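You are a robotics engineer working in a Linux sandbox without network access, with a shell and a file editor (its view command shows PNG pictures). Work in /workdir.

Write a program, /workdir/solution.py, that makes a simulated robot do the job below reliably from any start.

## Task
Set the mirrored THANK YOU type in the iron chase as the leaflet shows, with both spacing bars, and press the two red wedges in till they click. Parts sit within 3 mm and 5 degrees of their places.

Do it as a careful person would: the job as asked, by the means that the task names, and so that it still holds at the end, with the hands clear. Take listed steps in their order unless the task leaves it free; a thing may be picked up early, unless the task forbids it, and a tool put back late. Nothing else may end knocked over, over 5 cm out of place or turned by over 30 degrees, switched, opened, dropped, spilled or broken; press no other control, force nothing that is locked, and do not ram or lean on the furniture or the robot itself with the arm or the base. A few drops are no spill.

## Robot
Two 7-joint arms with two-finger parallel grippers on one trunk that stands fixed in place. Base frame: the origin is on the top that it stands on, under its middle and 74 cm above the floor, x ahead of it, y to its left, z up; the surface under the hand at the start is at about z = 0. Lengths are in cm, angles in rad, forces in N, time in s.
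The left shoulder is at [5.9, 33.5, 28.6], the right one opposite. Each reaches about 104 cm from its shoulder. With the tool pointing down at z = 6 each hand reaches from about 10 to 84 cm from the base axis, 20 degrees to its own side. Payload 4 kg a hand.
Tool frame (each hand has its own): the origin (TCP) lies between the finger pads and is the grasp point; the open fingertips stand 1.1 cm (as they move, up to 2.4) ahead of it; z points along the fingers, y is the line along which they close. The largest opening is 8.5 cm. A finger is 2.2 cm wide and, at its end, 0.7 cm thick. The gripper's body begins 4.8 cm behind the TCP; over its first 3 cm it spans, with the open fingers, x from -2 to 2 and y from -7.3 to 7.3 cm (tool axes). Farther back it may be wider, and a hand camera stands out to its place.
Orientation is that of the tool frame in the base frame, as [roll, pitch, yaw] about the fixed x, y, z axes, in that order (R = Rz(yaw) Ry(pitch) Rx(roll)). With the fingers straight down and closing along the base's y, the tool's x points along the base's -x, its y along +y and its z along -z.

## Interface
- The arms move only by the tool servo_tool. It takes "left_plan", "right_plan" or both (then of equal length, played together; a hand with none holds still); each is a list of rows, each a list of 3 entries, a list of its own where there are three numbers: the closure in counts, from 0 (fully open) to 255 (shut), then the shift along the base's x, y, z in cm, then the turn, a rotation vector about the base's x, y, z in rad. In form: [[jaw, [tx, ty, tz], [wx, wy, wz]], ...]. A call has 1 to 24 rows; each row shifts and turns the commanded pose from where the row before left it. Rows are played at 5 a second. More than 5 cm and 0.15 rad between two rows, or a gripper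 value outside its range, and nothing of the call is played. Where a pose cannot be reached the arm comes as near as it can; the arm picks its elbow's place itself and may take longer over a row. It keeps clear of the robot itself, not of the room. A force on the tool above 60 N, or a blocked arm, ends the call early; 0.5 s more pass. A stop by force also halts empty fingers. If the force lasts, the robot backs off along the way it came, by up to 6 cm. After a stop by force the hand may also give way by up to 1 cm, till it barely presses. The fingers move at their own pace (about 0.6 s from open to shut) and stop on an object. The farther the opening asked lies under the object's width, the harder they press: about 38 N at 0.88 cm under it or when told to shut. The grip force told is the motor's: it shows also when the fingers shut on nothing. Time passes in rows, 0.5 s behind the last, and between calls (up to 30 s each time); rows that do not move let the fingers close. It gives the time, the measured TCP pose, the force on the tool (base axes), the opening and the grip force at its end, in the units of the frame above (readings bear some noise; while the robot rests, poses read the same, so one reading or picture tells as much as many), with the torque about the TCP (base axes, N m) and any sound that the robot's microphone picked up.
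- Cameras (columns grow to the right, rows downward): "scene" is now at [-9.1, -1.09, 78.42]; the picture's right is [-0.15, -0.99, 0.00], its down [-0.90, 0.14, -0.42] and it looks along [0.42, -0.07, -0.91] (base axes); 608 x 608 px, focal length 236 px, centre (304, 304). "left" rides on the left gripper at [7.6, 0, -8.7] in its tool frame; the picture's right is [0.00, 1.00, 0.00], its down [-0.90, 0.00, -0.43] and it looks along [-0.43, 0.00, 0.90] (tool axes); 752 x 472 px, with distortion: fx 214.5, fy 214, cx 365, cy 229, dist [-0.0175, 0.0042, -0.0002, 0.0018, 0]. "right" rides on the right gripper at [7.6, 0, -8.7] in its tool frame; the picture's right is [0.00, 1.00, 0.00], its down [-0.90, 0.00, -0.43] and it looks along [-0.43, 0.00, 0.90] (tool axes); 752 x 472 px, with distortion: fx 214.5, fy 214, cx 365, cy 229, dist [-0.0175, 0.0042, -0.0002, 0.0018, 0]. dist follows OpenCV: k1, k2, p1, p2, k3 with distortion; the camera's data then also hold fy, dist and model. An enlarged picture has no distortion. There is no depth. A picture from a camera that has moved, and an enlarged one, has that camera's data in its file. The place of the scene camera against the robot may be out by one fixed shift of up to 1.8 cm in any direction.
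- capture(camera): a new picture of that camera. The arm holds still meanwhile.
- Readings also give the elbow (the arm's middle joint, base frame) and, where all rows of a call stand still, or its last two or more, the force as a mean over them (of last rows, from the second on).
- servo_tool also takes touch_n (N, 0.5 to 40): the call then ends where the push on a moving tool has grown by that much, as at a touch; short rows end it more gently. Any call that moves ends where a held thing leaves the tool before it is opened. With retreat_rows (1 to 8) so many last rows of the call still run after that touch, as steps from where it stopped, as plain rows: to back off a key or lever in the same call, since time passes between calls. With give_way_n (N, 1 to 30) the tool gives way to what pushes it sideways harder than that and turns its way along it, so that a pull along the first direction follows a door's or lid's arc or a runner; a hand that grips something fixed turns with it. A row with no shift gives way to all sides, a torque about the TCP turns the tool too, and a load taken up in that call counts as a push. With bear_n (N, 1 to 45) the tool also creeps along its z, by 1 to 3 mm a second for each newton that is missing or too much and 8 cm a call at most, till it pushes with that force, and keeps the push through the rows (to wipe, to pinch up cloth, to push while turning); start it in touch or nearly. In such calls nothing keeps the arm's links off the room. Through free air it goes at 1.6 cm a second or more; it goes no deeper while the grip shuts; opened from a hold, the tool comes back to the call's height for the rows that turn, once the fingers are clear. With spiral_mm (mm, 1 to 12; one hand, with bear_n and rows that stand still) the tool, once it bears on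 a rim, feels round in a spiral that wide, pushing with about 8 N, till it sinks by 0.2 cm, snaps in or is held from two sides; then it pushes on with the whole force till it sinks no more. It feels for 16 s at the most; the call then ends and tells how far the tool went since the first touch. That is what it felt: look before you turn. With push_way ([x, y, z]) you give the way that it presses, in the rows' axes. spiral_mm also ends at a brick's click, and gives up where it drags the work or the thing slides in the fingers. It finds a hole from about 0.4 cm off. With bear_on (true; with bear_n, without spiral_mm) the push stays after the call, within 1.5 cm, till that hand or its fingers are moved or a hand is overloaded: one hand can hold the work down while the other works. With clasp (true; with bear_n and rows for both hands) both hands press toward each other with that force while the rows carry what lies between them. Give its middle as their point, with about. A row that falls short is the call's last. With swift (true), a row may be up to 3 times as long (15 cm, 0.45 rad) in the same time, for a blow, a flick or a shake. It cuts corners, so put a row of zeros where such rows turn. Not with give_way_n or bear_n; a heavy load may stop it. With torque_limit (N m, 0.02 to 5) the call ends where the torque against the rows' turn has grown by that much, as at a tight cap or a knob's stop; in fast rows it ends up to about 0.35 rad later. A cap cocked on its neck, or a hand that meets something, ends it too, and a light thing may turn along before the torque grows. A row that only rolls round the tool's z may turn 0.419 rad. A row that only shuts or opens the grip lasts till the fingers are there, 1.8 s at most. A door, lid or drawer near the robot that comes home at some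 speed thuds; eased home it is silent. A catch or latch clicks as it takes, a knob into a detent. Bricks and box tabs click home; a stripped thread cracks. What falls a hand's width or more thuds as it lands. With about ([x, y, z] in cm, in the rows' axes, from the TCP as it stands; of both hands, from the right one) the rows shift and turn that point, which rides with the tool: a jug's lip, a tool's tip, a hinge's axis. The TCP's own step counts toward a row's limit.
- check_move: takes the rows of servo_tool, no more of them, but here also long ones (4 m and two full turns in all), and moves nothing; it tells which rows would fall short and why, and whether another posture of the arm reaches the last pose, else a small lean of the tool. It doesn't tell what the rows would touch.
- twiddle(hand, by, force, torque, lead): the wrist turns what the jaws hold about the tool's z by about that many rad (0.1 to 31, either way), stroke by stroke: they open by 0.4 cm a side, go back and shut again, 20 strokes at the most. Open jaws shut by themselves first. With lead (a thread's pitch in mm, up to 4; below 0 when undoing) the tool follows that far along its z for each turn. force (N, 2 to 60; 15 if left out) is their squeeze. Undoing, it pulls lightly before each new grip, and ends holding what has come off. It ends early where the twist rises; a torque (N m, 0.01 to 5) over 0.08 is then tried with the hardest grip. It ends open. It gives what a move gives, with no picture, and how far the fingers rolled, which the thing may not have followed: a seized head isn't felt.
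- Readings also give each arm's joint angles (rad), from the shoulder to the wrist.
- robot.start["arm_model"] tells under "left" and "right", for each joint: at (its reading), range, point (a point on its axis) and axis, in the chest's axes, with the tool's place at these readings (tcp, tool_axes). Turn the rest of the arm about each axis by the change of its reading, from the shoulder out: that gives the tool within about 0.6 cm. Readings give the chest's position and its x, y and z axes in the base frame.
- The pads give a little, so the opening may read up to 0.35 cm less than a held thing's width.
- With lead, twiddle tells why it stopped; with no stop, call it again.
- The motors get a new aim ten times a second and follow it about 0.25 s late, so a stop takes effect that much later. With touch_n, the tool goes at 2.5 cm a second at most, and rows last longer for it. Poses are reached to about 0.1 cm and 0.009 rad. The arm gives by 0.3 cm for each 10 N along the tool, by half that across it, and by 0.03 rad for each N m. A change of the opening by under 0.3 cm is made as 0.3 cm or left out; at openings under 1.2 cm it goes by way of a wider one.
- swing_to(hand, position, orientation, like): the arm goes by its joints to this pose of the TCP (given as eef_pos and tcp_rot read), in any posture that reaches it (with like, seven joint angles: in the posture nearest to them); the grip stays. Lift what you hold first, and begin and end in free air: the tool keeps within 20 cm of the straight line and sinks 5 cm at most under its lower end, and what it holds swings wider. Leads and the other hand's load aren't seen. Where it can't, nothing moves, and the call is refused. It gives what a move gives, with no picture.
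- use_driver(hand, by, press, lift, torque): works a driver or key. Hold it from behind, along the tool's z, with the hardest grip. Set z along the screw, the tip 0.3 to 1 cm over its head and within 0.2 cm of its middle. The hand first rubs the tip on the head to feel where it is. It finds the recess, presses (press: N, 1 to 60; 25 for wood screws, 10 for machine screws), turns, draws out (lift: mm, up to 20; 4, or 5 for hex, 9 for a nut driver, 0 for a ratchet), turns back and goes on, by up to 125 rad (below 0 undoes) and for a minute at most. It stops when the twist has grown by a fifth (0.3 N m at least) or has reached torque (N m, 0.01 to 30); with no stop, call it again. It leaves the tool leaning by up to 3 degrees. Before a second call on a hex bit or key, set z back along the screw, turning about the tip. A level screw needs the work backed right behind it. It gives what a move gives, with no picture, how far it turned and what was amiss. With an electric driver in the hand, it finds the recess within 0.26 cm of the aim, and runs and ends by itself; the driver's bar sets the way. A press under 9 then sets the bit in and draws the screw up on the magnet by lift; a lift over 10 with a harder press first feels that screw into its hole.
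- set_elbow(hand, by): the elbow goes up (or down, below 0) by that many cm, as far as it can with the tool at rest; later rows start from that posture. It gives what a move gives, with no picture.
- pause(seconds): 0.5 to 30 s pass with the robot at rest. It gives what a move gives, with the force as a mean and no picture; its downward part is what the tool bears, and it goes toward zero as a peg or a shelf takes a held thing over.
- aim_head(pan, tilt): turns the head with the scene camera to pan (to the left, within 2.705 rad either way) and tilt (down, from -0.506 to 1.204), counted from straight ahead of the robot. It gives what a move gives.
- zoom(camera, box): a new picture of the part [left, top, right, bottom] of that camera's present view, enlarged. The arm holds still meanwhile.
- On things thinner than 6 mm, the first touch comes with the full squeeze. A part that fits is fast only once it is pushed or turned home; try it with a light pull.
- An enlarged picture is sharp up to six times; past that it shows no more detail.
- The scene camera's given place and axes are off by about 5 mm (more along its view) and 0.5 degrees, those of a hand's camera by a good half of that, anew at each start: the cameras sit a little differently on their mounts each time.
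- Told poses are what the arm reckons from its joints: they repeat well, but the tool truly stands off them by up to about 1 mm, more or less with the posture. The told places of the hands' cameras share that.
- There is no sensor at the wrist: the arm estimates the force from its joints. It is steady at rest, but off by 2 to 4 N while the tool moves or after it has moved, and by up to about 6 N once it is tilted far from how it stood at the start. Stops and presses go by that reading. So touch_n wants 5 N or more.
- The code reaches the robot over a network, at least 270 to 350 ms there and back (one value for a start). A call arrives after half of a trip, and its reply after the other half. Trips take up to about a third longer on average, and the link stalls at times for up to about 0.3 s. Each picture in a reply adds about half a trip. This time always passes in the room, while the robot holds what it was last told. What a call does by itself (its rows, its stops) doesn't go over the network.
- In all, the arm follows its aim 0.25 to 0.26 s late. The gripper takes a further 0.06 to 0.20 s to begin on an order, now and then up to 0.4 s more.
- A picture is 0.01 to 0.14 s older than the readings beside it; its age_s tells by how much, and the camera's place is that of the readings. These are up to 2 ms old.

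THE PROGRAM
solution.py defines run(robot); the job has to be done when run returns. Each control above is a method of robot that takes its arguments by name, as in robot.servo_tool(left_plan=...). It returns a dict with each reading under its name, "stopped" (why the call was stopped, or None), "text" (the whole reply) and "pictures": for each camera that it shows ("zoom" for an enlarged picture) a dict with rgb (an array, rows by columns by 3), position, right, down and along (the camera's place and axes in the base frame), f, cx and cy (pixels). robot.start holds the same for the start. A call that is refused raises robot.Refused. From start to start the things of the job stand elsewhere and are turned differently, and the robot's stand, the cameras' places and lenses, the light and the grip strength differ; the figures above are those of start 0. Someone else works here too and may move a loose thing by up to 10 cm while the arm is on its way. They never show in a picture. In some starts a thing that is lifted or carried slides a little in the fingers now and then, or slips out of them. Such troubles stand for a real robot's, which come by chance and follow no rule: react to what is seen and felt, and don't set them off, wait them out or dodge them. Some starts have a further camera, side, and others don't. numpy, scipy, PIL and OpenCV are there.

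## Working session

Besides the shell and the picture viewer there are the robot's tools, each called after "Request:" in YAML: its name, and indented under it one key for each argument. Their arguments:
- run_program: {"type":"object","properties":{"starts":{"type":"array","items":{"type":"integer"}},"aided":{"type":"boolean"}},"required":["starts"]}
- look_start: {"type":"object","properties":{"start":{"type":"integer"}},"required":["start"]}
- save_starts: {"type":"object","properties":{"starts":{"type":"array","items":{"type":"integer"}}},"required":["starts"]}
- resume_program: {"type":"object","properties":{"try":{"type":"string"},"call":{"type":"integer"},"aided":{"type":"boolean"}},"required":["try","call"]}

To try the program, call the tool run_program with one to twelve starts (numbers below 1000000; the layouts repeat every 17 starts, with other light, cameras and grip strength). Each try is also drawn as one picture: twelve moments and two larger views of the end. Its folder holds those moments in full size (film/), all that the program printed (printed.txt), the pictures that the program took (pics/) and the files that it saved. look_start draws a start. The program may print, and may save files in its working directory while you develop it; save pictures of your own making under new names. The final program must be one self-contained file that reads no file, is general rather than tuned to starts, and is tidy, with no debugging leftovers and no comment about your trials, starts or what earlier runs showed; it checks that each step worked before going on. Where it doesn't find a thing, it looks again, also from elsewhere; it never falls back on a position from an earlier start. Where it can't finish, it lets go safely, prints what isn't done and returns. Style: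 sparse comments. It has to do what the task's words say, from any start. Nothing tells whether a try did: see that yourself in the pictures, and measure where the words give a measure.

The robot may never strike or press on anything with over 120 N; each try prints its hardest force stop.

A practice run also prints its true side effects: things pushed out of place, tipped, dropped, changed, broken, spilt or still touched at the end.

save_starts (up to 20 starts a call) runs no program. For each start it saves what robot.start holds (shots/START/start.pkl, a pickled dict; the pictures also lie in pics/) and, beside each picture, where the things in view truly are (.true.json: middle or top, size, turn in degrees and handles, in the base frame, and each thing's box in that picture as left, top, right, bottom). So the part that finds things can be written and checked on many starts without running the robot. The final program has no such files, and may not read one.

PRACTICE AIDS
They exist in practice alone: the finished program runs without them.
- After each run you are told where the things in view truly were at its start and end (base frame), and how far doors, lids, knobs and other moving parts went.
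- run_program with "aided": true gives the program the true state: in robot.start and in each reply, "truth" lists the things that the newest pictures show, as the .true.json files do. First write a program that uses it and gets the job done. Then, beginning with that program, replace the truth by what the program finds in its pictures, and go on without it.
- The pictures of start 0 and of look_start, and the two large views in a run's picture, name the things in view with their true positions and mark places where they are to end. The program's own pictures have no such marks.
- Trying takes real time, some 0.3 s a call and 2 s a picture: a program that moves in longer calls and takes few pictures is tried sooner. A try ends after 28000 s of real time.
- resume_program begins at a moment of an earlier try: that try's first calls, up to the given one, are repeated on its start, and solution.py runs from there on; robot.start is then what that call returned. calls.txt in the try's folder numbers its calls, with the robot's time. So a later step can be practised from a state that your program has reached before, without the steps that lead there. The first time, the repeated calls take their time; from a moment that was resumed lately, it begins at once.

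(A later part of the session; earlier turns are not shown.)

```bash
cd /workdir; cat src/d_table.py src/e_arm.py
```

```text
# ---------------------------------------------------------------- the table

CELL = 0.5
CORNER = np.array([-15.0, -80.0])
POSTS = np.array([[6, 33, 7.0], [6, -33, 7.0], [0, 0, 4.6]])  # the arms' bases and the head's pole: x, y, berth
CELLS = lifted(np.stack(np.meshgrid(np.arange(200), np.arange(400), indexing="ij"), -1) * CELL + CORNER, 0)


def disc(radius):
    steps = np.arange(-int(radius / CELL), int(radius / CELL) + 1) * CELL
    return (np.hypot(*np.meshgrid(steps, steps)) <= radius).astype(np.uint8)


def grown(mask, radius):
    return cv2.dilate(mask.astype(np.uint8), disc(radius)) > 0


def shrunk(mask, radius):
    return ~grown(~mask, radius)


def spread(values, kernel):
    return cv2.filter2D(values.astype(np.float32), -1, kernel.astype(np.float32) / kernel.sum())


def ring_kernel(inner, outer):
    hole = disc(inner)
    return disc(outer) - np.pad(hole, (len(disc(outer)) - len(hole)) // 2)


def peaks(response, least, apart):
    tops = (response >= cv2.dilate(response, disc(apart))) & (response > least)
    found = []
    for point in CELLS[tops][np.argsort(-response[tops])]:
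        if all(np.linalg.norm(point - other) > apart for other in found):
            found.append(point)
    return found


def footprint(points):
    mask = np.zeros(CELLS.shape[:2], np.uint8)
    index = np.int32(np.rint((points[:, :2] - CORNER) / CELL))
    return cv2.fillConvexPoly(mask, cv2.convexHull(index[:, ::-1].copy()), 1) > 0


def joined(mask, seeds):
    """The patches of a mask that reach the seeds, or its largest patch."""
    count, labels = cv2.connectedComponents(shrunk(mask, 0.5).astype(np.uint8), connectivity=4)
    votes = np.bincount(labels[seeds] if seeds.any() else labels.ravel(), minlength=count)
    votes[0] = 0
    return mask & grown((votes >= (20 if seeds.any() else max(votes.max(), 1)))[labels], 0.75)


class TableView:
    """A picture laid out on the table's plane and sorted into green top, glare and the rest."""

    def __init__(self, picture, known):
        pixels = picture.project(CELLS)
        colour = picture.sample(pixels, cv2.GaussianBlur(picture.rgb, (0, 0), 0.8))
        self.eye, self.seen = picture.eye, picture.shows(pixels)
        self.light = np.log(colour[..., 1] + 12)
        green = np.log(colour + 12) @ [-0.7, 1, -0.3]
        self.glare = self.seen & (colour.min(-1) > 205) & (colour[..., 1] > 248)
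        sample = green[known & self.seen & ~self.glare]
        level = np.clip(np.median(sample) - 0.075, -0.05, 0.07) if len(sample) > 200 else 0.06
        self.plain = self.seen & (green > level) & (colour[..., 0] < 246)

    def on_top(self, points, z):
        steep = [p for p in points if np.linalg.norm(p[:2] - self.eye[:2]) < 1.4 * self.eye[2]]
        return [on_level(p, self.eye, z) * [1, 1, 0] for p in steep]

    def spots(self, free, least):
        """Places where something small stands on the table."""
        around = ring_kernel(3.0, 5.0)
        taken = self.seen & ~self.plain & ~self.glare
        response = spread(taken, disc(1.25)) - spread(taken, around)
        response *= (spread(free, around) > 0.25) & shrunk(self.seen, 2.0)
        return self.on_top(peaks(response, least, 2.6), 1.1)

    def frames(self, free):
        """Places with a light patch inside a dark ring."""
        dark = cv2.erode(self.light.astype(np.float32), disc(0.75))
        response = spread(dark, disc(4.5)) - spread(dark, ring_kernel(6.5, 8.0))
        response *= (spread(free, ring_kernel(11.0, 14.0)) > 0.4) & (spread(self.seen, disc(8.5)) > 0.9)
        return self.on_top(peaks(response, 0.2, 6.0)[:3], 1.5)


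class Table:
    def __init__(self):
        self.top = np.zeros(CELLS.shape[:2], bool)
        self.free, self.ground = self.top, None

    @property
    def wall(self):
        """The y of the table's left edge, where a wall may rise."""
        return CELLS[shrunk(self.free, 1.0)][:, 1].max() + 1.0

    def add_overview(self, picture):
        view = TableView(picture, self.top)
        self.top = self.top | joined(view.plain | grown(shrunk(view.glare, 5.0), 5.0), self.top)
        self.mark_free(shrunk(self.top, 2.5))

    def add(self, picture):
        view = TableView(picture, self.free)
        self.mark_free(joined(view.plain | (view.glare & shrunk(self.top, 0.5)), self.free))
        return view

    def mark_free(self, mask):
        self.free, self.ground = self.free | mask, None

    def mark_taken(self, mask):
        self.free, self.ground = self.free & ~mask, None

    def heights(self, things):
        """How high the hand has to stay over each cell. Wide unknown things count as tall."""
        if self.ground is None:
            taken = grown(shrunk(~self.free & (CELLS[..., 0] > 0), 0.75), 1.0)
            wide = grown(shrunk(taken, 4.5), 6.0) & grown(taken, 1.5)
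            depth = cv2.distanceTransform(wide.astype(np.uint8), cv2.DIST_L2, 3) * CELL
            self.ground = np.maximum(7.5 * taken, wide * np.minimum(6 + 4 * depth, 29))
            self.ground[CELLS[..., 1] > self.wall - 1.5] = 99
        heights = self.ground.copy()
        for corners in things:
            cells = grown(footprint(corners), 0.5)
            heights[cells] = np.maximum(heights[cells], corners[:, 2].max() + 0.3)
        return heights


def intrusion(heights, points):
    """How deep points reach into the things on the table and the robot's own posts."""
    index = np.clip(np.rint((points[..., :2] - CORNER) / CELL).astype(int), 0, np.array(heights.shape) - 1)
    crowding = (POSTS[:, 2] - np.linalg.norm(points[..., None, :2] - POSTS[:, :2], axis=-1)).max(-1)
    crowding = np.maximum(crowding * (points[..., 2] < 42), 0).max(-1)
    return np.clip(heights[index[..., 0], index[..., 1]] - points[..., 2], 0, 10).sum(-1) + 8 * crowding ** 2 + 3 * crowding


# ---------------------------------------------------------------- the arms

POINT_DOWN = np.diag([1.0, -1.0, -1.0])
OPEN, MOST_ROWS = 8.52, 24
NEAREST, FARTHEST = 25.6, 71.8
LEAST_LEAN, LEFT_SWIVEL = 0.22, -0.42


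class Trouble(Exception):
    """A step did not work out."""


class Blocked(Trouble):
    """A move was not begun."""


def tool_pose(place, yaw, tilt=0.0):
    return pose(place, turn(UP * yaw) @ POINT_DOWN @ turn([0, tilt, 0]))


def raised(frame, by):
    return shifted(frame, UP * by)


def tip_reach(opening):
    """How far the fingertips stand ahead of the TCP; they swing on an arc."""
    return math.sqrt(5.7 ** 2 - (opening / 2 - 0.55) ** 2) - 3.26


def fingertips(opening):
    half = opening / 2
    return box((-1.1, 1.1), (-half - 0.75, -half, half, half + 0.75), (tip_reach(opening),))


def hand_points(opening):
    """Points on the hull of the fingers, the camera and the wrist, in the tool frame."""
    half = opening / 2
    wrist = [(4.8 * math.cos(a), 4.8 * math.sin(a), z) for a in np.arange(6) * math.tau / 6 for z in (-11, -21, -31)]
    return np.r_[fingertips(opening), box((-1.1, 1.1), (-half - 1.8, half + 1.8), (tip_reach(opening) - 2.5,)),
                 box((-2, 2), np.array([-1, 1]) * max(half + 3.2, 6.0), (-5.0,)),
                 box((6.5, 9.5), (-3, 0, 3), (-7.5,)), wrist]


def finger_solids(opening):
    """Convex pieces of the gripper that hide things from its camera, in the tool frame."""
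    half, tip = opening / 2, tip_reach(opening)
    solids = [box((-3.8, 3.8), (-3.8, 3.8), (-6.0, -9.0))]
    for side in (-1, 1):
        solids.append(box((-1.2, 1.2), (side * (half - 0.04), side * (half + 0.9)), (tip + 0.1, tip - 3.8)))
        solids.append(box((-0.9, 0.9), (side * half, side * (half + 1.6)), (tip - 1.5, tip - 3.8)))
        solids.append(np.r_[box((-2, 2), (side * half, side * (half + 3.2)), (tip - 3.6,)),
                            box((-2, 2), (0, side * 7.3), (-7.5,))])
    return solids


def between(first, second, share):
    spin = rotvec(second[:3, :3] @ first[:3, :3].T)
    return pose(first[:3, 3] + share * (second[:3, 3] - first[:3, 3]), turn(share * spin) @ first[:3, :3])


def thinned(poses):
    """As many of the poses as fit into one call."""
    return [poses[i] for i in np.unique(np.linspace(len(poses) - 1, 0, MOST_ROWS).round().astype(int))]


class Link:
    def __init__(self, robot):
        self.robot, self.reading, self.clicks = robot, dict(robot.start), 0

    def ask(self, control, **arguments):
        try:
            return getattr(self.robot, control)(**arguments)
        except self.robot.Refused as refusal:
            raise Trouble(str(refusal)) from None

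    def call(self, control, **arguments):
        self.reading.update(self.ask(control, **arguments))
        self.clicks += bool(re.search(r"heard:.*(snap|click)", self.reading["text"]))
        return self.reading["stopped"]

    def zoom(self, camera, region):
        return self.ask("zoom", camera=camera, box=list(region))["pictures"]["zoom"]

    def overview(self):
        return Picture(self.ask("capture", camera="scene")["pictures"]["scene"])


class Arm:
    def __init__(self, link, side):
        self.link, self.side = link, side
        model = link.robot.start["arm_model"][side]
        points = np.array(model["point"] + [model["tcp"]]) + link.reading["chest position"]
        self.shoulder = np.array([*points[0, :2], points[1, 2]])
        self.upper, self.fore, self.hand = (np.linalg.norm(points[i + 2] - points[i]) for i in (1, 3, 5))
        self.mirror = -np.sign(model["axis"][0][2])
        self.lens = Picture(link.robot.start["pictures"][side])
        self.camera = inverse(self.pose) @ self.lens.told
        self.mount, self.calibrated = np.zeros(6), False
        self.aim, self.opening = self.pose, OPEN
        self.load = None

    @property
    def pose(self):
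        reading = self.link.reading
        return pose(reading[self.side + "_eef_pos"],
                    Rotation.from_euler("xyz", reading[self.side + "_tcp_rot"]).as_matrix())

    @property
    def miss(self):
        return np.linalg.norm(self.pose[:3, 3] - self.aim[:3, 3])

    @property
    def width(self):
        return self.link.reading[self.side + "_grip_width"]

    @property
    def angles(self):
        return np.array(self.link.reading[self.side + "_joint angles"])

    def wrist(self, tool):
        return tool[:3, 3] - self.hand * tool[:3, 2] - self.shoulder

    def bearing(self, point):
        return math.atan2(point[1] - self.shoulder[1], point[0] - self.shoulder[0])

    def polar(self, radius, bearing, z):
        return np.array([self.shoulder[0] + radius * math.cos(bearing), self.shoulder[1] + radius * math.sin(bearing), z])

    def posture(self, tool):
        """The joint angles for a pose with the elbow straight up."""
        wrist = self.wrist(tool)
        azimuth = math.atan2(wrist[1], wrist[0])
        bend = math.acos((wrist @ wrist - self.upper ** 2 - self.fore ** 2) / (2 * self.upper * self.fore))
        lean = (math.atan2(math.hypot(*wrist[:2]), wrist[2])
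                - math.atan2(self.fore * math.sin(bend), self.upper + self.fore * math.cos(bend)))
        rest = (turn(UP * azimuth) @ turn([0, lean + bend, 0])).T @ tool[:3, :3]
        roll, spin = math.atan2(rest[1, 2], rest[0, 2]), math.atan2(-rest[2, 1], rest[2, 0])
        return [-self.mirror * azimuth, lean, 0, bend, -self.mirror * roll, math.acos(np.clip(rest[2, 2], -1, 1)),
                self.mirror * spin]

    def can_reach(self, tool):
        if not NEAREST <= np.linalg.norm(self.wrist(tool)) <= FARTHEST:
            return False
        azimuth, lean, _, _, roll, pitch, spin = self.posture(tool)
        return abs(azimuth) < 2.0 and lean > 0.12 and abs(roll) < 1.3 and pitch < 1.9 and abs(spin) < 2.7

    def room(self, wrist):
        """Below 1 where the wrist crowds the shoulder or the upper arm stands so upright that it may flip."""
        folded = (NEAREST + 0.5) ** 2 - wrist[2] ** 2
        upright = self.fore ** 2 - (self.upper * math.cos(LEAST_LEAN) - wrist[2]) ** 2
        return math.hypot(*wrist[:2]) / max(math.sqrt(max(folded, 0)),
                                            self.upper * math.sin(LEAST_LEAN) + math.sqrt(max(upright, 0)))

    def eased(self, tool):
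        """The pose moved toward or away from the shoulder's axis till the arm has neither to crowd nor to strain."""
        wrist = self.wrist(tool)
        most = math.sqrt(max((FARTHEST - 0.5) ** 2 - wrist[2] ** 2, 1)) / math.hypot(*wrist[:2])
        return shifted(tool, wrist * [1, 1, 0] * (min(max(1.0, 1 / self.room(wrist)), most) - 1))

    def elbow(self):
        """How far the elbow stands left of and above the line from shoulder to wrist, and how level that line is."""
        wrist = self.wrist(self.pose)
        axis = wrist / np.linalg.norm(wrist)
        level = math.hypot(*axis[:2])
        side = np.cross(UP, axis) / level
        elbow = np.array(self.link.reading[self.side + "_elbow"]) - self.shoulder
        return elbow @ side, elbow @ np.cross(axis, side), level

    def mind_elbow(self):
        """Keep the left elbow leaning away from the wall beside it, and the right one up."""
        across, over, level = self.elbow()
        by = 0.0
        if self.side == "left" and across < 0:
            if abs(math.atan2(across, over) - LEFT_SWIVEL) > 0.14:
                by = level * (math.hypot(across, over) * math.cos(LEFT_SWIVEL) - over)
        elif abs(across) > 8:
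            by = 30.0
        if abs(by) >= 0.5:
            with contextlib.suppress(Trouble):
                self.link.call("set_elbow", hand=self.side, by=round(by, 1))
            log("   elbow", round(across, 1), "by", round(by, 1), self.link.reading[self.side + "_elbow"], self.angles, level=2)  #DBG

    def tuck_elbow(self):
        """Turn the hand till the elbow has come over to the right."""
        for _ in range(3):
            if self.elbow()[0] > -2:
                self.sweep(np.array(self.route([self.aim @ pose(yaw=-0.8)])))

    def unflip(self):
        """Get out of the posture in which the shoulder is bent backward."""
        if self.angles[1] < 0:
            with contextlib.suppress(Trouble):
                self.link.call("swing_to", hand=self.side, position=self.aim[:3, 3].tolist(), like=self.posture(self.aim),
                               orientation=Rotation.from_matrix(self.aim[:3, :3]).as_euler("xyz").tolist())
            self.aim = self.pose
            log("  unflip", self.angles)  #DBG

    def coordinates(self, tool):
        wrist = self.wrist(tool)
        azimuth = math.atan2(wrist[1], wrist[0])
        axis = np.cross(-UP, tool[:3, 2])
        tilt = axis * math.acos(np.clip(-tool[2, 2], -1, 1)) / (np.linalg.norm(axis) + 1e-12)
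        spin = wrap(heading(turn(-tilt) @ tool[:3, :3]) - azimuth)
        here = np.allclose(tool[:3, :3], self.aim[:3, :3]) and gap(tool, self.aim) < 1
        if here and abs(spin) > 2.2 and spin * self.mirror * self.angles[6] > 0:
            spin -= math.copysign(math.tau, spin)
        return np.array([*wrist[:2], tool[2, 3], *tilt[:2], spin])

    def path(self, start, goal, step):
        """Poses along a straight way that bends round the shoulder and keeps the last joint off its stops."""
        first, last = self.coordinates(start), self.coordinates(goal)
        rooms = [min(1.0, self.room(self.wrist(t))) for t in (start, goal)]

        def at(share):
            x, y, z, *tilt, spin = first + share * (last - first)
            axes = turn([*tilt, 0]) @ turn(UP * (math.atan2(y, x) + spin)) @ POINT_DOWN
            rise = z - self.hand * axes[2, 2] - self.shoulder[2]
            swell = max(1.0, np.interp(share, (0, 1), rooms) / self.room((x, y, rise)))
            return pose(self.shoulder + [x * swell, y * swell, rise] + self.hand * axes[:, 2], axes)

        shares = np.linspace(0, 1, 17)
        fine = np.array([at(s) for s in shares])
        shifts = np.linalg.norm(np.diff(fine[:, :3, 3], axis=0), axis=1)
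        turns = np.linalg.norm(np.diff(fine[:, :3, :3], axis=0), axis=(1, 2)) / math.sqrt(2)
        cost = np.r_[0, np.cumsum(np.maximum(shifts / step, turns / 0.125) + 1e-9)]
        count = math.ceil(cost[-1])
        weights = np.r_[0.4, np.ones(count), 0.4] if count > 1 else np.ones(1)
        return [at(s) for s in np.interp(np.cumsum(weights) / weights.sum() * cost[-1], cost, shares)]

    def route(self, goals, step=4.0):
        poses = [self.aim]
        for goal in goals:
            poses += self.path(poses[-1], goal, step)
        return poses[1:]

    def rows(self, poses):
        """Rounded steps through the poses, and the poses that they add up to."""
        jaw = int(round(np.interp(self.opening, (0, 2.92, 3.52, 5.24, OPEN), (255, 167, 150, 100, 0))))
        rows, track = [], [self.aim]
        for goal in poses:
            last = track[-1]
            shift = np.round(goal[:3, 3] - last[:3, 3], 2)
            spin = np.round(rotvec(goal[:3, :3] @ last[:3, :3].T), 3)
            rows.append([jaw, shift.tolist(), spin.tolist()])
            track.append(pose(last[:3, 3] + shift, turn(spin) @ last[:3, :3]))
        return rows, track

    def play(self, poses, **options):
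        """Run through the poses. Gives why the arm stopped early, or None."""
        for part in np.array_split(np.array(poses), math.ceil(len(poses) / MOST_ROWS)):
            rows, track = self.rows(part)
            stopped = self.link.call("servo_tool", **{self.side + "_plan": rows}, **options)
            self.aim = track[-1]
            if stopped:
                log("   stop:", stopped[:110], self.link.reading[self.side + "_force"])  #DBG
                line = [between(a, b, s) for a, b in zip(track, track[1:]) for s in np.linspace(0, 1, 21)]
                now = self.pose
                self.aim = min(line, key=lambda p: np.linalg.norm((p - now) * [10, 10, 10, 1]))
                if self.miss > 0.4:
                    self.aim = now
                return stopped
        return None

    def move(self, *goals, step=4.0):
        self.follow(self.route(goals, step))

    def follow(self, poses):
        """Move through free air."""
        stopped = self.play(poses)
        if not stopped and self.miss > 0.1:
            self.link.call("pause", seconds=0.5)  # a stretched arm is slow to settle
        log("   miss", 10 * (self.pose[:3, 3] - self.aim[:3, 3]), self.angles, level=2 if self.miss < 0.15 else 1)  #DBG
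        if stopped or self.miss > 0.6:
            self.aim = self.pose
            raise Trouble(stopped or "the arm fell short")
        self.aim = between(self.aim, self.pose, 0.25)

    def sweep(self, poses):
        """Follow a long way in stages, as the elbow drifts while the hand turns."""
        turned = np.cumsum(np.linalg.norm(np.diff(poses[:, :3, :3], axis=0), axis=(1, 2))) / math.sqrt(2)
        for stage in np.split(poses, np.flatnonzero(np.diff(turned // 0.8)) + 1):
            self.follow(stage)
            self.mind_elbow()

    def feel(self, *goals, step=0.5, force=7.0):
        """Move till something is touched. Gives whether it was."""
        return bool(self.play(thinned(self.route(goals, step)), touch_n=force))

    def grip(self, opening):
        self.opening = min(max(opening, 0), OPEN)
        self.play([self.aim])

    def clear_of_robot(self, poses):
        try:
            reply = self.link.ask("check_move", **{self.side + "_plan": self.rows(thinned(poses))[0]})
        except Trouble:
            return False
        if "fall short" in reply["text"]: log("   check:", reply["text"][:200])  #DBG
        return "fall short" not in reply["text"]

    def look_at(self, points=None):
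        """An undistorted picture, enlarged as far as it still holds the given points."""
        size = self.lens.size
        low, high = np.zeros(2), size
        if points is not None:
            pixels = np.clip(self.lens.project(points, self.pose @ self.camera @ offset(self.mount)), 0, size)
            low, high = pixels.min(0), pixels.max(0)
        half = size / 2 * np.clip(np.max((high - low) / size), 1 / 6, 1)
        middle = np.clip((low + high) / 2, half, size - half)
        region = [int(round(v)) for v in (*(middle - half), *(middle + half))]
        picture = Picture(self.link.zoom(self.side, region))
        picture.told = self.pose @ self.camera
        picture.camera = picture.told @ offset(self.mount)
        picture.hide([carry(self.pose, s) for s in finger_solids(self.width)])
        return picture
```

```bash
cd /workdir; cat src/f_bench.py
```

```text
# ---------------------------------------------------------------- looking round and getting about

ROWS = (("K", "N", "A", "H", "T"), ("heart", "U", "O", "Y", "star"))
CARRY_Z, HIGH_Z = 4.0, 33.0
FOUND, SURE = 0.68, 0.8


class Part:
    def __init__(self, shape, frame, quality):
        self.shape, self.pose, self.quality = shape, frame, quality


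class Slot:
    """A part's place in the chase, with the lowest level that the fingertips may have there."""

    def __init__(self, shape, x, y, tips, last=False):
        self.shape, self.pose, self.tips, self.last = shape, pose((x, y, FLOOR)), tips, last
        self.done = False


def within(shape, frame, place):
    return bool(np.all(np.abs(carry(inverse(frame), place))[:2] < shape.size[:2] / 2 + 0.4))


def laid_flat(frame, z=0.0):
    return pose([*frame[:2, 3], z], yaw=heading(frame))


def settled(frame):
    """A measured pose, laid flat on the table or the chase if it is nearly so."""
    level = min((0, FLOOR, RIM), key=lambda z: abs(z - frame[2, 3]))
    return laid_flat(frame, level) if slant(frame) < 0.08 and abs(level - frame[2, 3]) < 0.4 else frame


def alike(shape, frame):
    return [frame @ pose(yaw=k * math.pi) for k in range(shape.symmetry)]


def lay_out():
    slots, y = [], HEAD_Y
    for row, tips in zip(ROWS, (RIM + 0.15, FLOOR + BAR.height + 0.15)):
        x = -INNER_X
        for name in row:
            width = BLOCKS[name].size[0]
            slots.append(Slot(BLOCKS[name], x + width / 2, y - BLOCK_DEPTH / 2, tips, name == row[-1]))
            x += width
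        slots.append(Slot(BAR, 0, y - BLOCK_DEPTH - BAR.size[1] / 2, RIM + 0.13))
        y -= BLOCK_DEPTH + BAR.size[1]
    return slots + [Slot(WEDGE, x * np.mean(NOTCH_X), (y + NOTCH_Y) / 2, FLOOR + BAR.height + 0.1) for x in (-1, 1)]


class Bench:
    """What is known of the table, and the arms' ways across it."""

    def __init__(self, robot):
        self.link = Link(robot)
        self.left, self.right = self.arms = [Arm(self.link, side) for side in ("left", "right")]
        self.table, self.slots = Table(), lay_out()
        self.chase, self.astray, self.loose, self.parked = None, False, [], None

    def contents(self, but=None):
        return [(s.shape, self.chase @ s.pose) for s in self.slots if s.done and s is not but]

    def things(self, but=None):
        things = [(p.shape, p.pose) for p in self.loose if p is not but]
        return things if self.chase is None else things + [(CHASE, self.chase)] + self.contents()

    def heights(self, but=None):
        return self.table.heights([carry(frame, shape.corners) for shape, frame in self.things(but)])

    def lacking(self, least):
        wanted = [s.shape for s in self.slots if not s.done]
        return [shape for shape in set(wanted)
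                if sum(p.shape.upright is shape and p.quality >= least for p in self.loose) < wanted.count(shape)]

    def account_for(self, shape, frame, eye):
        """A known thing no longer counts as an unknown obstacle."""
        corners = carry(frame, shape.hull(0.8))
        self.table.mark_free(footprint(np.r_[corners, on_level(corners, eye, 0)]))

    def note(self, sighting, frame):
        rivals = [p for p in self.loose
                  if within(p.shape, p.pose, frame[:3, 3]) or within(sighting.shape, frame, p.pose[:3, 3])]
        if all(p.quality < sighting.support for p in rivals):
            self.loose = [p for p in self.loose if p not in rivals] + [Part(sighting.shape, frame, sighting.support)]
            self.account_for(sighting.shape, frame, sighting.picture.eye)
            log("  found", sighting.shape.name, ps(frame), round(sighting.support, 2), "" if sighting.shape is sighting.shape.upright else f"TUMBLED {sighting.shape.size}")  #DBG

    def explained(self, place):
        things = [(p.shape, p.pose) for p in self.loose if p.quality >= SURE]
        if self.chase is not None:
            things.append((CHASE, self.chase))
        return any(within(shape, frame, place) for shape, frame in things)

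    def look_round(self, arm, least=0.47, near=None):
        """Map what a hand camera shows and make out the things in it that are not yet known."""
        view = self.table.add(arm.look_at())
        if self.chase is None:
            self.look_for_chase(arm, view)
        spots = [s for s in view.spots(self.table.free, least) if near is None or np.linalg.norm(s - near) < 16]
        while (spots := [s for s in spots if not self.explained(s)]) and (near is not None or self.lacking(SURE)):
            group = [s for s in spots if np.linalg.norm(s - spots[0]) < 0.4 * view.eye[2]]
            picture = arm.look_at(np.concatenate([s + box((-3.5, 3.5), (-3.5, 3.5), (0, 2)) for s in group]))
            for spot in (s for s in group if not self.explained(s)):
                sighting = identify(picture, spot, slack=self.slack(arm))
                if sighting and sighting.shape is BAR and not picture.holds(carry(sighting.pose, BAR.hull(3.0))):
                    if sighting.support >= 0.25 and BAR in self.lacking(SURE):
                        whole = arm.look_at(spot + box((-13, 13), (-13, 13), (0,)))
                        sighting = identify(whole, sighting.pose[:3, 3] * [1, 1, 0], slack=self.slack(arm))
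                if sighting and sighting.support >= FOUND:
                    self.note(sighting, laid_flat(sighting.pose))
            spots = [s for s in spots if not any(s is g for g in group)]

    def look_for_fallen(self, arm, shape, place):
        picture = arm.look_at(place + box((-12, 12), (-12, 12), (0, 3)))
        spots = [spot for spot in warm_spots(picture, place, 12)
                 if not any(within(p.shape, p.pose, spot) for p in self.loose if p.quality > SURE + 0.05)]
        sightings = [s for s in (find_fallen(picture, shape, spot) for spot in spots) if s and s.support > FOUND + 0.05
                     and all(np.linalg.norm((s.pose - frame)[:3, 3]) > 1.2 for _, frame in self.contents())]
        if sightings:
            best = max(sightings, key=lambda s: s.support)
            self.note(best, settled(best.pose))

    def look_near(self, arm, shape, place):
        """Look round a place from up to three sides, till no part of that shape is missing."""
        for _, view in self.vantages(arm, place, 16.0)[:3] or [(0, arm.aim)]:
            self.travel(arm, view, OPEN)
            self.look_round(arm, 0.3, place)
            if shape in self.lacking(SURE + 0.05):
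                self.look_for_fallen(arm, shape, place)
            if shape not in self.lacking(FOUND):
                return

    def look_for_chase(self, arm, view):
        for place in view.frames(self.table.free):
            sighting = find_chase(arm.look_at(place + box((-11, 11), (-11, 11), (0, 2))), place)
            log("  chase", sighting and (ps(sighting.pose), sighting.support))  #DBG
            if sighting and sighting.support >= FOUND + 0.05:
                self.chase = laid_flat(sighting.pose)
                self.account_for(CHASE, self.chase, view.eye)
                return

    @staticmethod
    def slack(arm):
        return ON_TABLE if arm.calibrated else ROUGH

    def outermost(self, radius, margin):
        """The bearing farthest to the left at which the left hand keeps clear of the table's edge."""
        return math.asin(np.clip((self.table.wall - margin - self.left.shoulder[1]) / radius, -0.7, 0.96))

    def viewpoints(self):
        for radius, z, tilt, lag in ((40, 33, 0, 0), (49, 31, 0.3, 0.3), (31, 30, -0.25, 0.15)):
            first = self.outermost(radius, 16) - lag
            for arm, bearings in ((self.left, np.arange(first, -1.45, -0.55)), (self.right, (0.4 - lag, 1.0 - lag))):
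                for bearing in bearings:
                    yield arm, arm.eased(tool_pose(arm.polar(radius, bearing, z), bearing, tilt))

    def survey(self, enough):
        for count, (arm, view) in enumerate(self.viewpoints()):
            if enough(count):
                return
            with contextlib.suppress(Trouble):
                self.travel(arm, view, OPEN)
                log(" view", arm.side, view[:3, 3])  #DBG
                self.look_round(arm, 0.47 if count < 6 else 0.3)
                if count in (0, 2):
                    self.table.add_overview(self.link.overview())
                if count == 0 and arm is self.left:
                    arm.tuck_elbow()

    def first_look(self):
        self.table.add_overview(Picture(self.link.robot.start["pictures"]["scene"]))
        for arm in self.arms:
            self.look_round(arm)
        self.survey(lambda count: count >= 2 and self.chase is not None
                    and not self.lacking(SURE if count < 6 else FOUND))

    def park(self, arm):
        if self.parked is not arm:
            bearing = min(0.9, self.outermost(41, 16)) if arm is self.left else -0.6
            self.go(arm, arm.eased(tool_pose(arm.polar(41, bearing, 42), bearing)))
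            if arm is self.right:
                arm.unflip()
            self.parked = arm

    def travel(self, arm, goal, opening=None):
        self.park(self.right if arm is self.left else self.left)
        if opening is not None:
            arm.opening = opening
        self.go(arm, goal)

    def go(self, arm, goal):
        """Take the clearest of a few ways to a pose, keeping a load low."""
        points = hand_points(max(arm.opening, arm.width))
        if arm.load:
            points = np.r_[points, carry(inverse(arm.load.grip), arm.load.shape.corners)]
        heights = self.heights()

        def at_least(tool, z):
            rise = max(0.0, z - carry(tool, points)[:, 2].min())
            return arm.eased(raised(tool, rise)) if rise > 0 and z > CARRY_Z else raised(tool, rise)

        def hub(tool):
            place = np.array([np.clip(tool[0, 3], 20, 36), *tool[1:3, 3]])
            bearing, spin = arm.bearing(place), np.clip(arm.coordinates(tool)[5], -2.5, 2.5)
            radius = min(np.linalg.norm((place - arm.shoulder)[:2]), 68)
            return arm.eased(tool_pose(arm.polar(radius, bearing, place[2]), bearing + spin))

        ways = []
        for level, penalty in zip((CARRY_Z, 9.0, HIGH_Z - 2), (0, 2, 12) if arm.load else (1, 0, 3)):
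            out, back = [at_least(arm.aim, min(level, 9.0))], [at_least(goal, min(level, 9.0)), goal]
            if level > 9:
                out, back = out + [at_least(arm.aim, level)], [at_least(goal, level)] + back
            for middle in ([], [hub(back[0])], [hub(out[-1])], [hub(out[-1]), hub(back[0])]):
                poses = np.array(arm.route(out + middle + back))
                swept = np.einsum("nij,pj->npi", poses[:, :3, :3], points) + poses[:, None, :3, 3]
                stretch = max(np.linalg.norm(arm.wrist(p)) for p in poses) - FARTHEST - 0.5
                cost = intrusion(heights, swept).sum() + 0.1 * len(poses) + penalty + 50 * (stretch > 0)
                ways.append((cost, poses))
        ways.sort(key=lambda way: way[0])
        for cost, poses in ways[:6]:
            if cost < ways[0][0] + 15 and arm.clear_of_robot(poses):
                swept = np.einsum("nij,pj->npi", poses[:, :3, :3], points) + poses[:, None, :3, 3]  #DBG
                each = intrusion(heights, swept[:, :, None]); worst = np.unravel_index(each.argmax(), each.shape)  #DBG
                if each.max() > 0.5: log("   worst", round(each.max(), 1), "row", worst[0], "of", len(poses), points[worst[1]], "at", swept[worst])  #DBG
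                log("   go", arm.side, goal[:3, 3], "cost", round(cost - 0.1 * len(poses), 1), "top", poses[:, 2, 3].max().round(1), level=1 if cost - 0.1 * len(poses) > 3 else 2)  #DBG
                return arm.sweep(poses)
        raise Blocked("there is no clear way")

    def vantages(self, arm, target, z):
        """For each of several headings, a pose from which the camera looks down on a place."""
        heights, points, found = self.heights(), hand_points(OPEN), []
        for spin in (0.0, 0.8, -0.8, 1.6, -1.6, 2.4, -2.4):
            yaw = arm.bearing(target) + spin
            ahead = np.array([math.cos(yaw), math.sin(yaw), 0])
            for rise, back in itertools.product((0, 4, 8, 12), (4, 0, 8)):
                view = tool_pose(target * [1, 1, 0] - back * ahead + UP * (z + rise), yaw)
                if arm.can_reach(view) and intrusion(heights, carry(view, points)) < 1:
                    found.append((spin, view))
                    break
        return found

    def sight_chase(self, arm, reach=0.6):
        """Measure the chase from where the hand is now."""
        others = self.contents()
        if arm.load:
            others.append((arm.load.shape, arm.pose @ inverse(arm.load.grip)))
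        shape = CHASE.among(self.chase, others)
        picture = arm.look_at(carry(self.chase, CHASE.hull(reach)))
        sighting = locate(picture, shape, self.chase, reach, 0.05, self.slack(arm), 0.25)
        stayed = np.abs(carry(inverse(self.chase) @ sighting.pose, CHASE.corners) - CHASE.corners)[:, :2].max() < 0.3
        log("  chase", ps(sighting.pose), round(sighting.support, 2), level=2 if sighting.support > .6 and gap(sighting.pose, self.chase) < .1 else 1)  #DBG
        self.astray = sighting.support < (0.45 if stayed or not arm.calibrated else FOUND)
        if self.astray:
            raise Trouble("the chase is not where it was")
        if arm.calibrated:
            self.chase = between(self.chase, sighting.pose, np.clip(2 * sighting.support - 1, 0.2, 0.7) if stayed else 1)
        return sighting

    def find_chase_again(self, arm):
        """Look for the chase from above, near where it stood."""
        place = self.chase[:3, 3]
        for _, view in self.vantages(arm, place, 18.0)[:3]:
            self.travel(arm, view, OPEN)
            picture = arm.look_at(place + box((-20, 20), (-20, 20), (0,)))
            sighting = find_chase(picture, place, CHASE.among(self.chase, self.contents()), 11.0)
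            log("  chase again", sighting and (ps(sighting.pose), sighting.support))  #DBG
            if sighting and sighting.support >= FOUND:
                self.chase, self.astray = laid_flat(sighting.pose), False
                return

    def calibrate(self, arm):
        """See the chase from three sides to find how the hand camera sits."""
        views = sorted(self.vantages(arm, self.chase[:3, 3], 10.0), key=lambda v: v[0])
        if len(views) < 2:
            raise Trouble("the chase is out of reach")
        sightings = []
        for index in np.unique(np.linspace(0, len(views) - 1, 3).round().astype(int)):
            self.travel(arm, views[index][1], OPEN)
            sightings.append(self.sight_chase(arm, 1.2))
        if not self.contents():
            # From afar the empty chase looks much the same turned round.
            others = [[locate(s.picture, CHASE, s.pose @ pose(yaw=k * math.pi / 2), 0.8, 0.03, ROUGH, 0.3)
                       for s in sightings] for k in (1, 2, 3)]
            log(" headings", [round(sum(s.support for s in group), 2) for group in [sightings] + others])  #DBG
            sightings = max([sightings] + others, key=lambda group: sum(s.support for s in group))
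        for _ in range(2):
            arm.mount, self.chase = fit_mount(sightings, arm.mount)
            for s in sightings:
                s.picture.camera = s.picture.told @ offset(arm.mount)
            again = [fine_fit(s.picture, s.shape, self.chase, ON_TABLE) for s in sightings]
            sightings = [new if new.edges else old for old, new in zip(sightings, again)]
        arm.calibrated = True
        log(" mount", arm.side, arm.mount * 1000, ps(self.chase), [(ps(s.pose), round(s.support, 2)) for s in sightings])  #DBG
```

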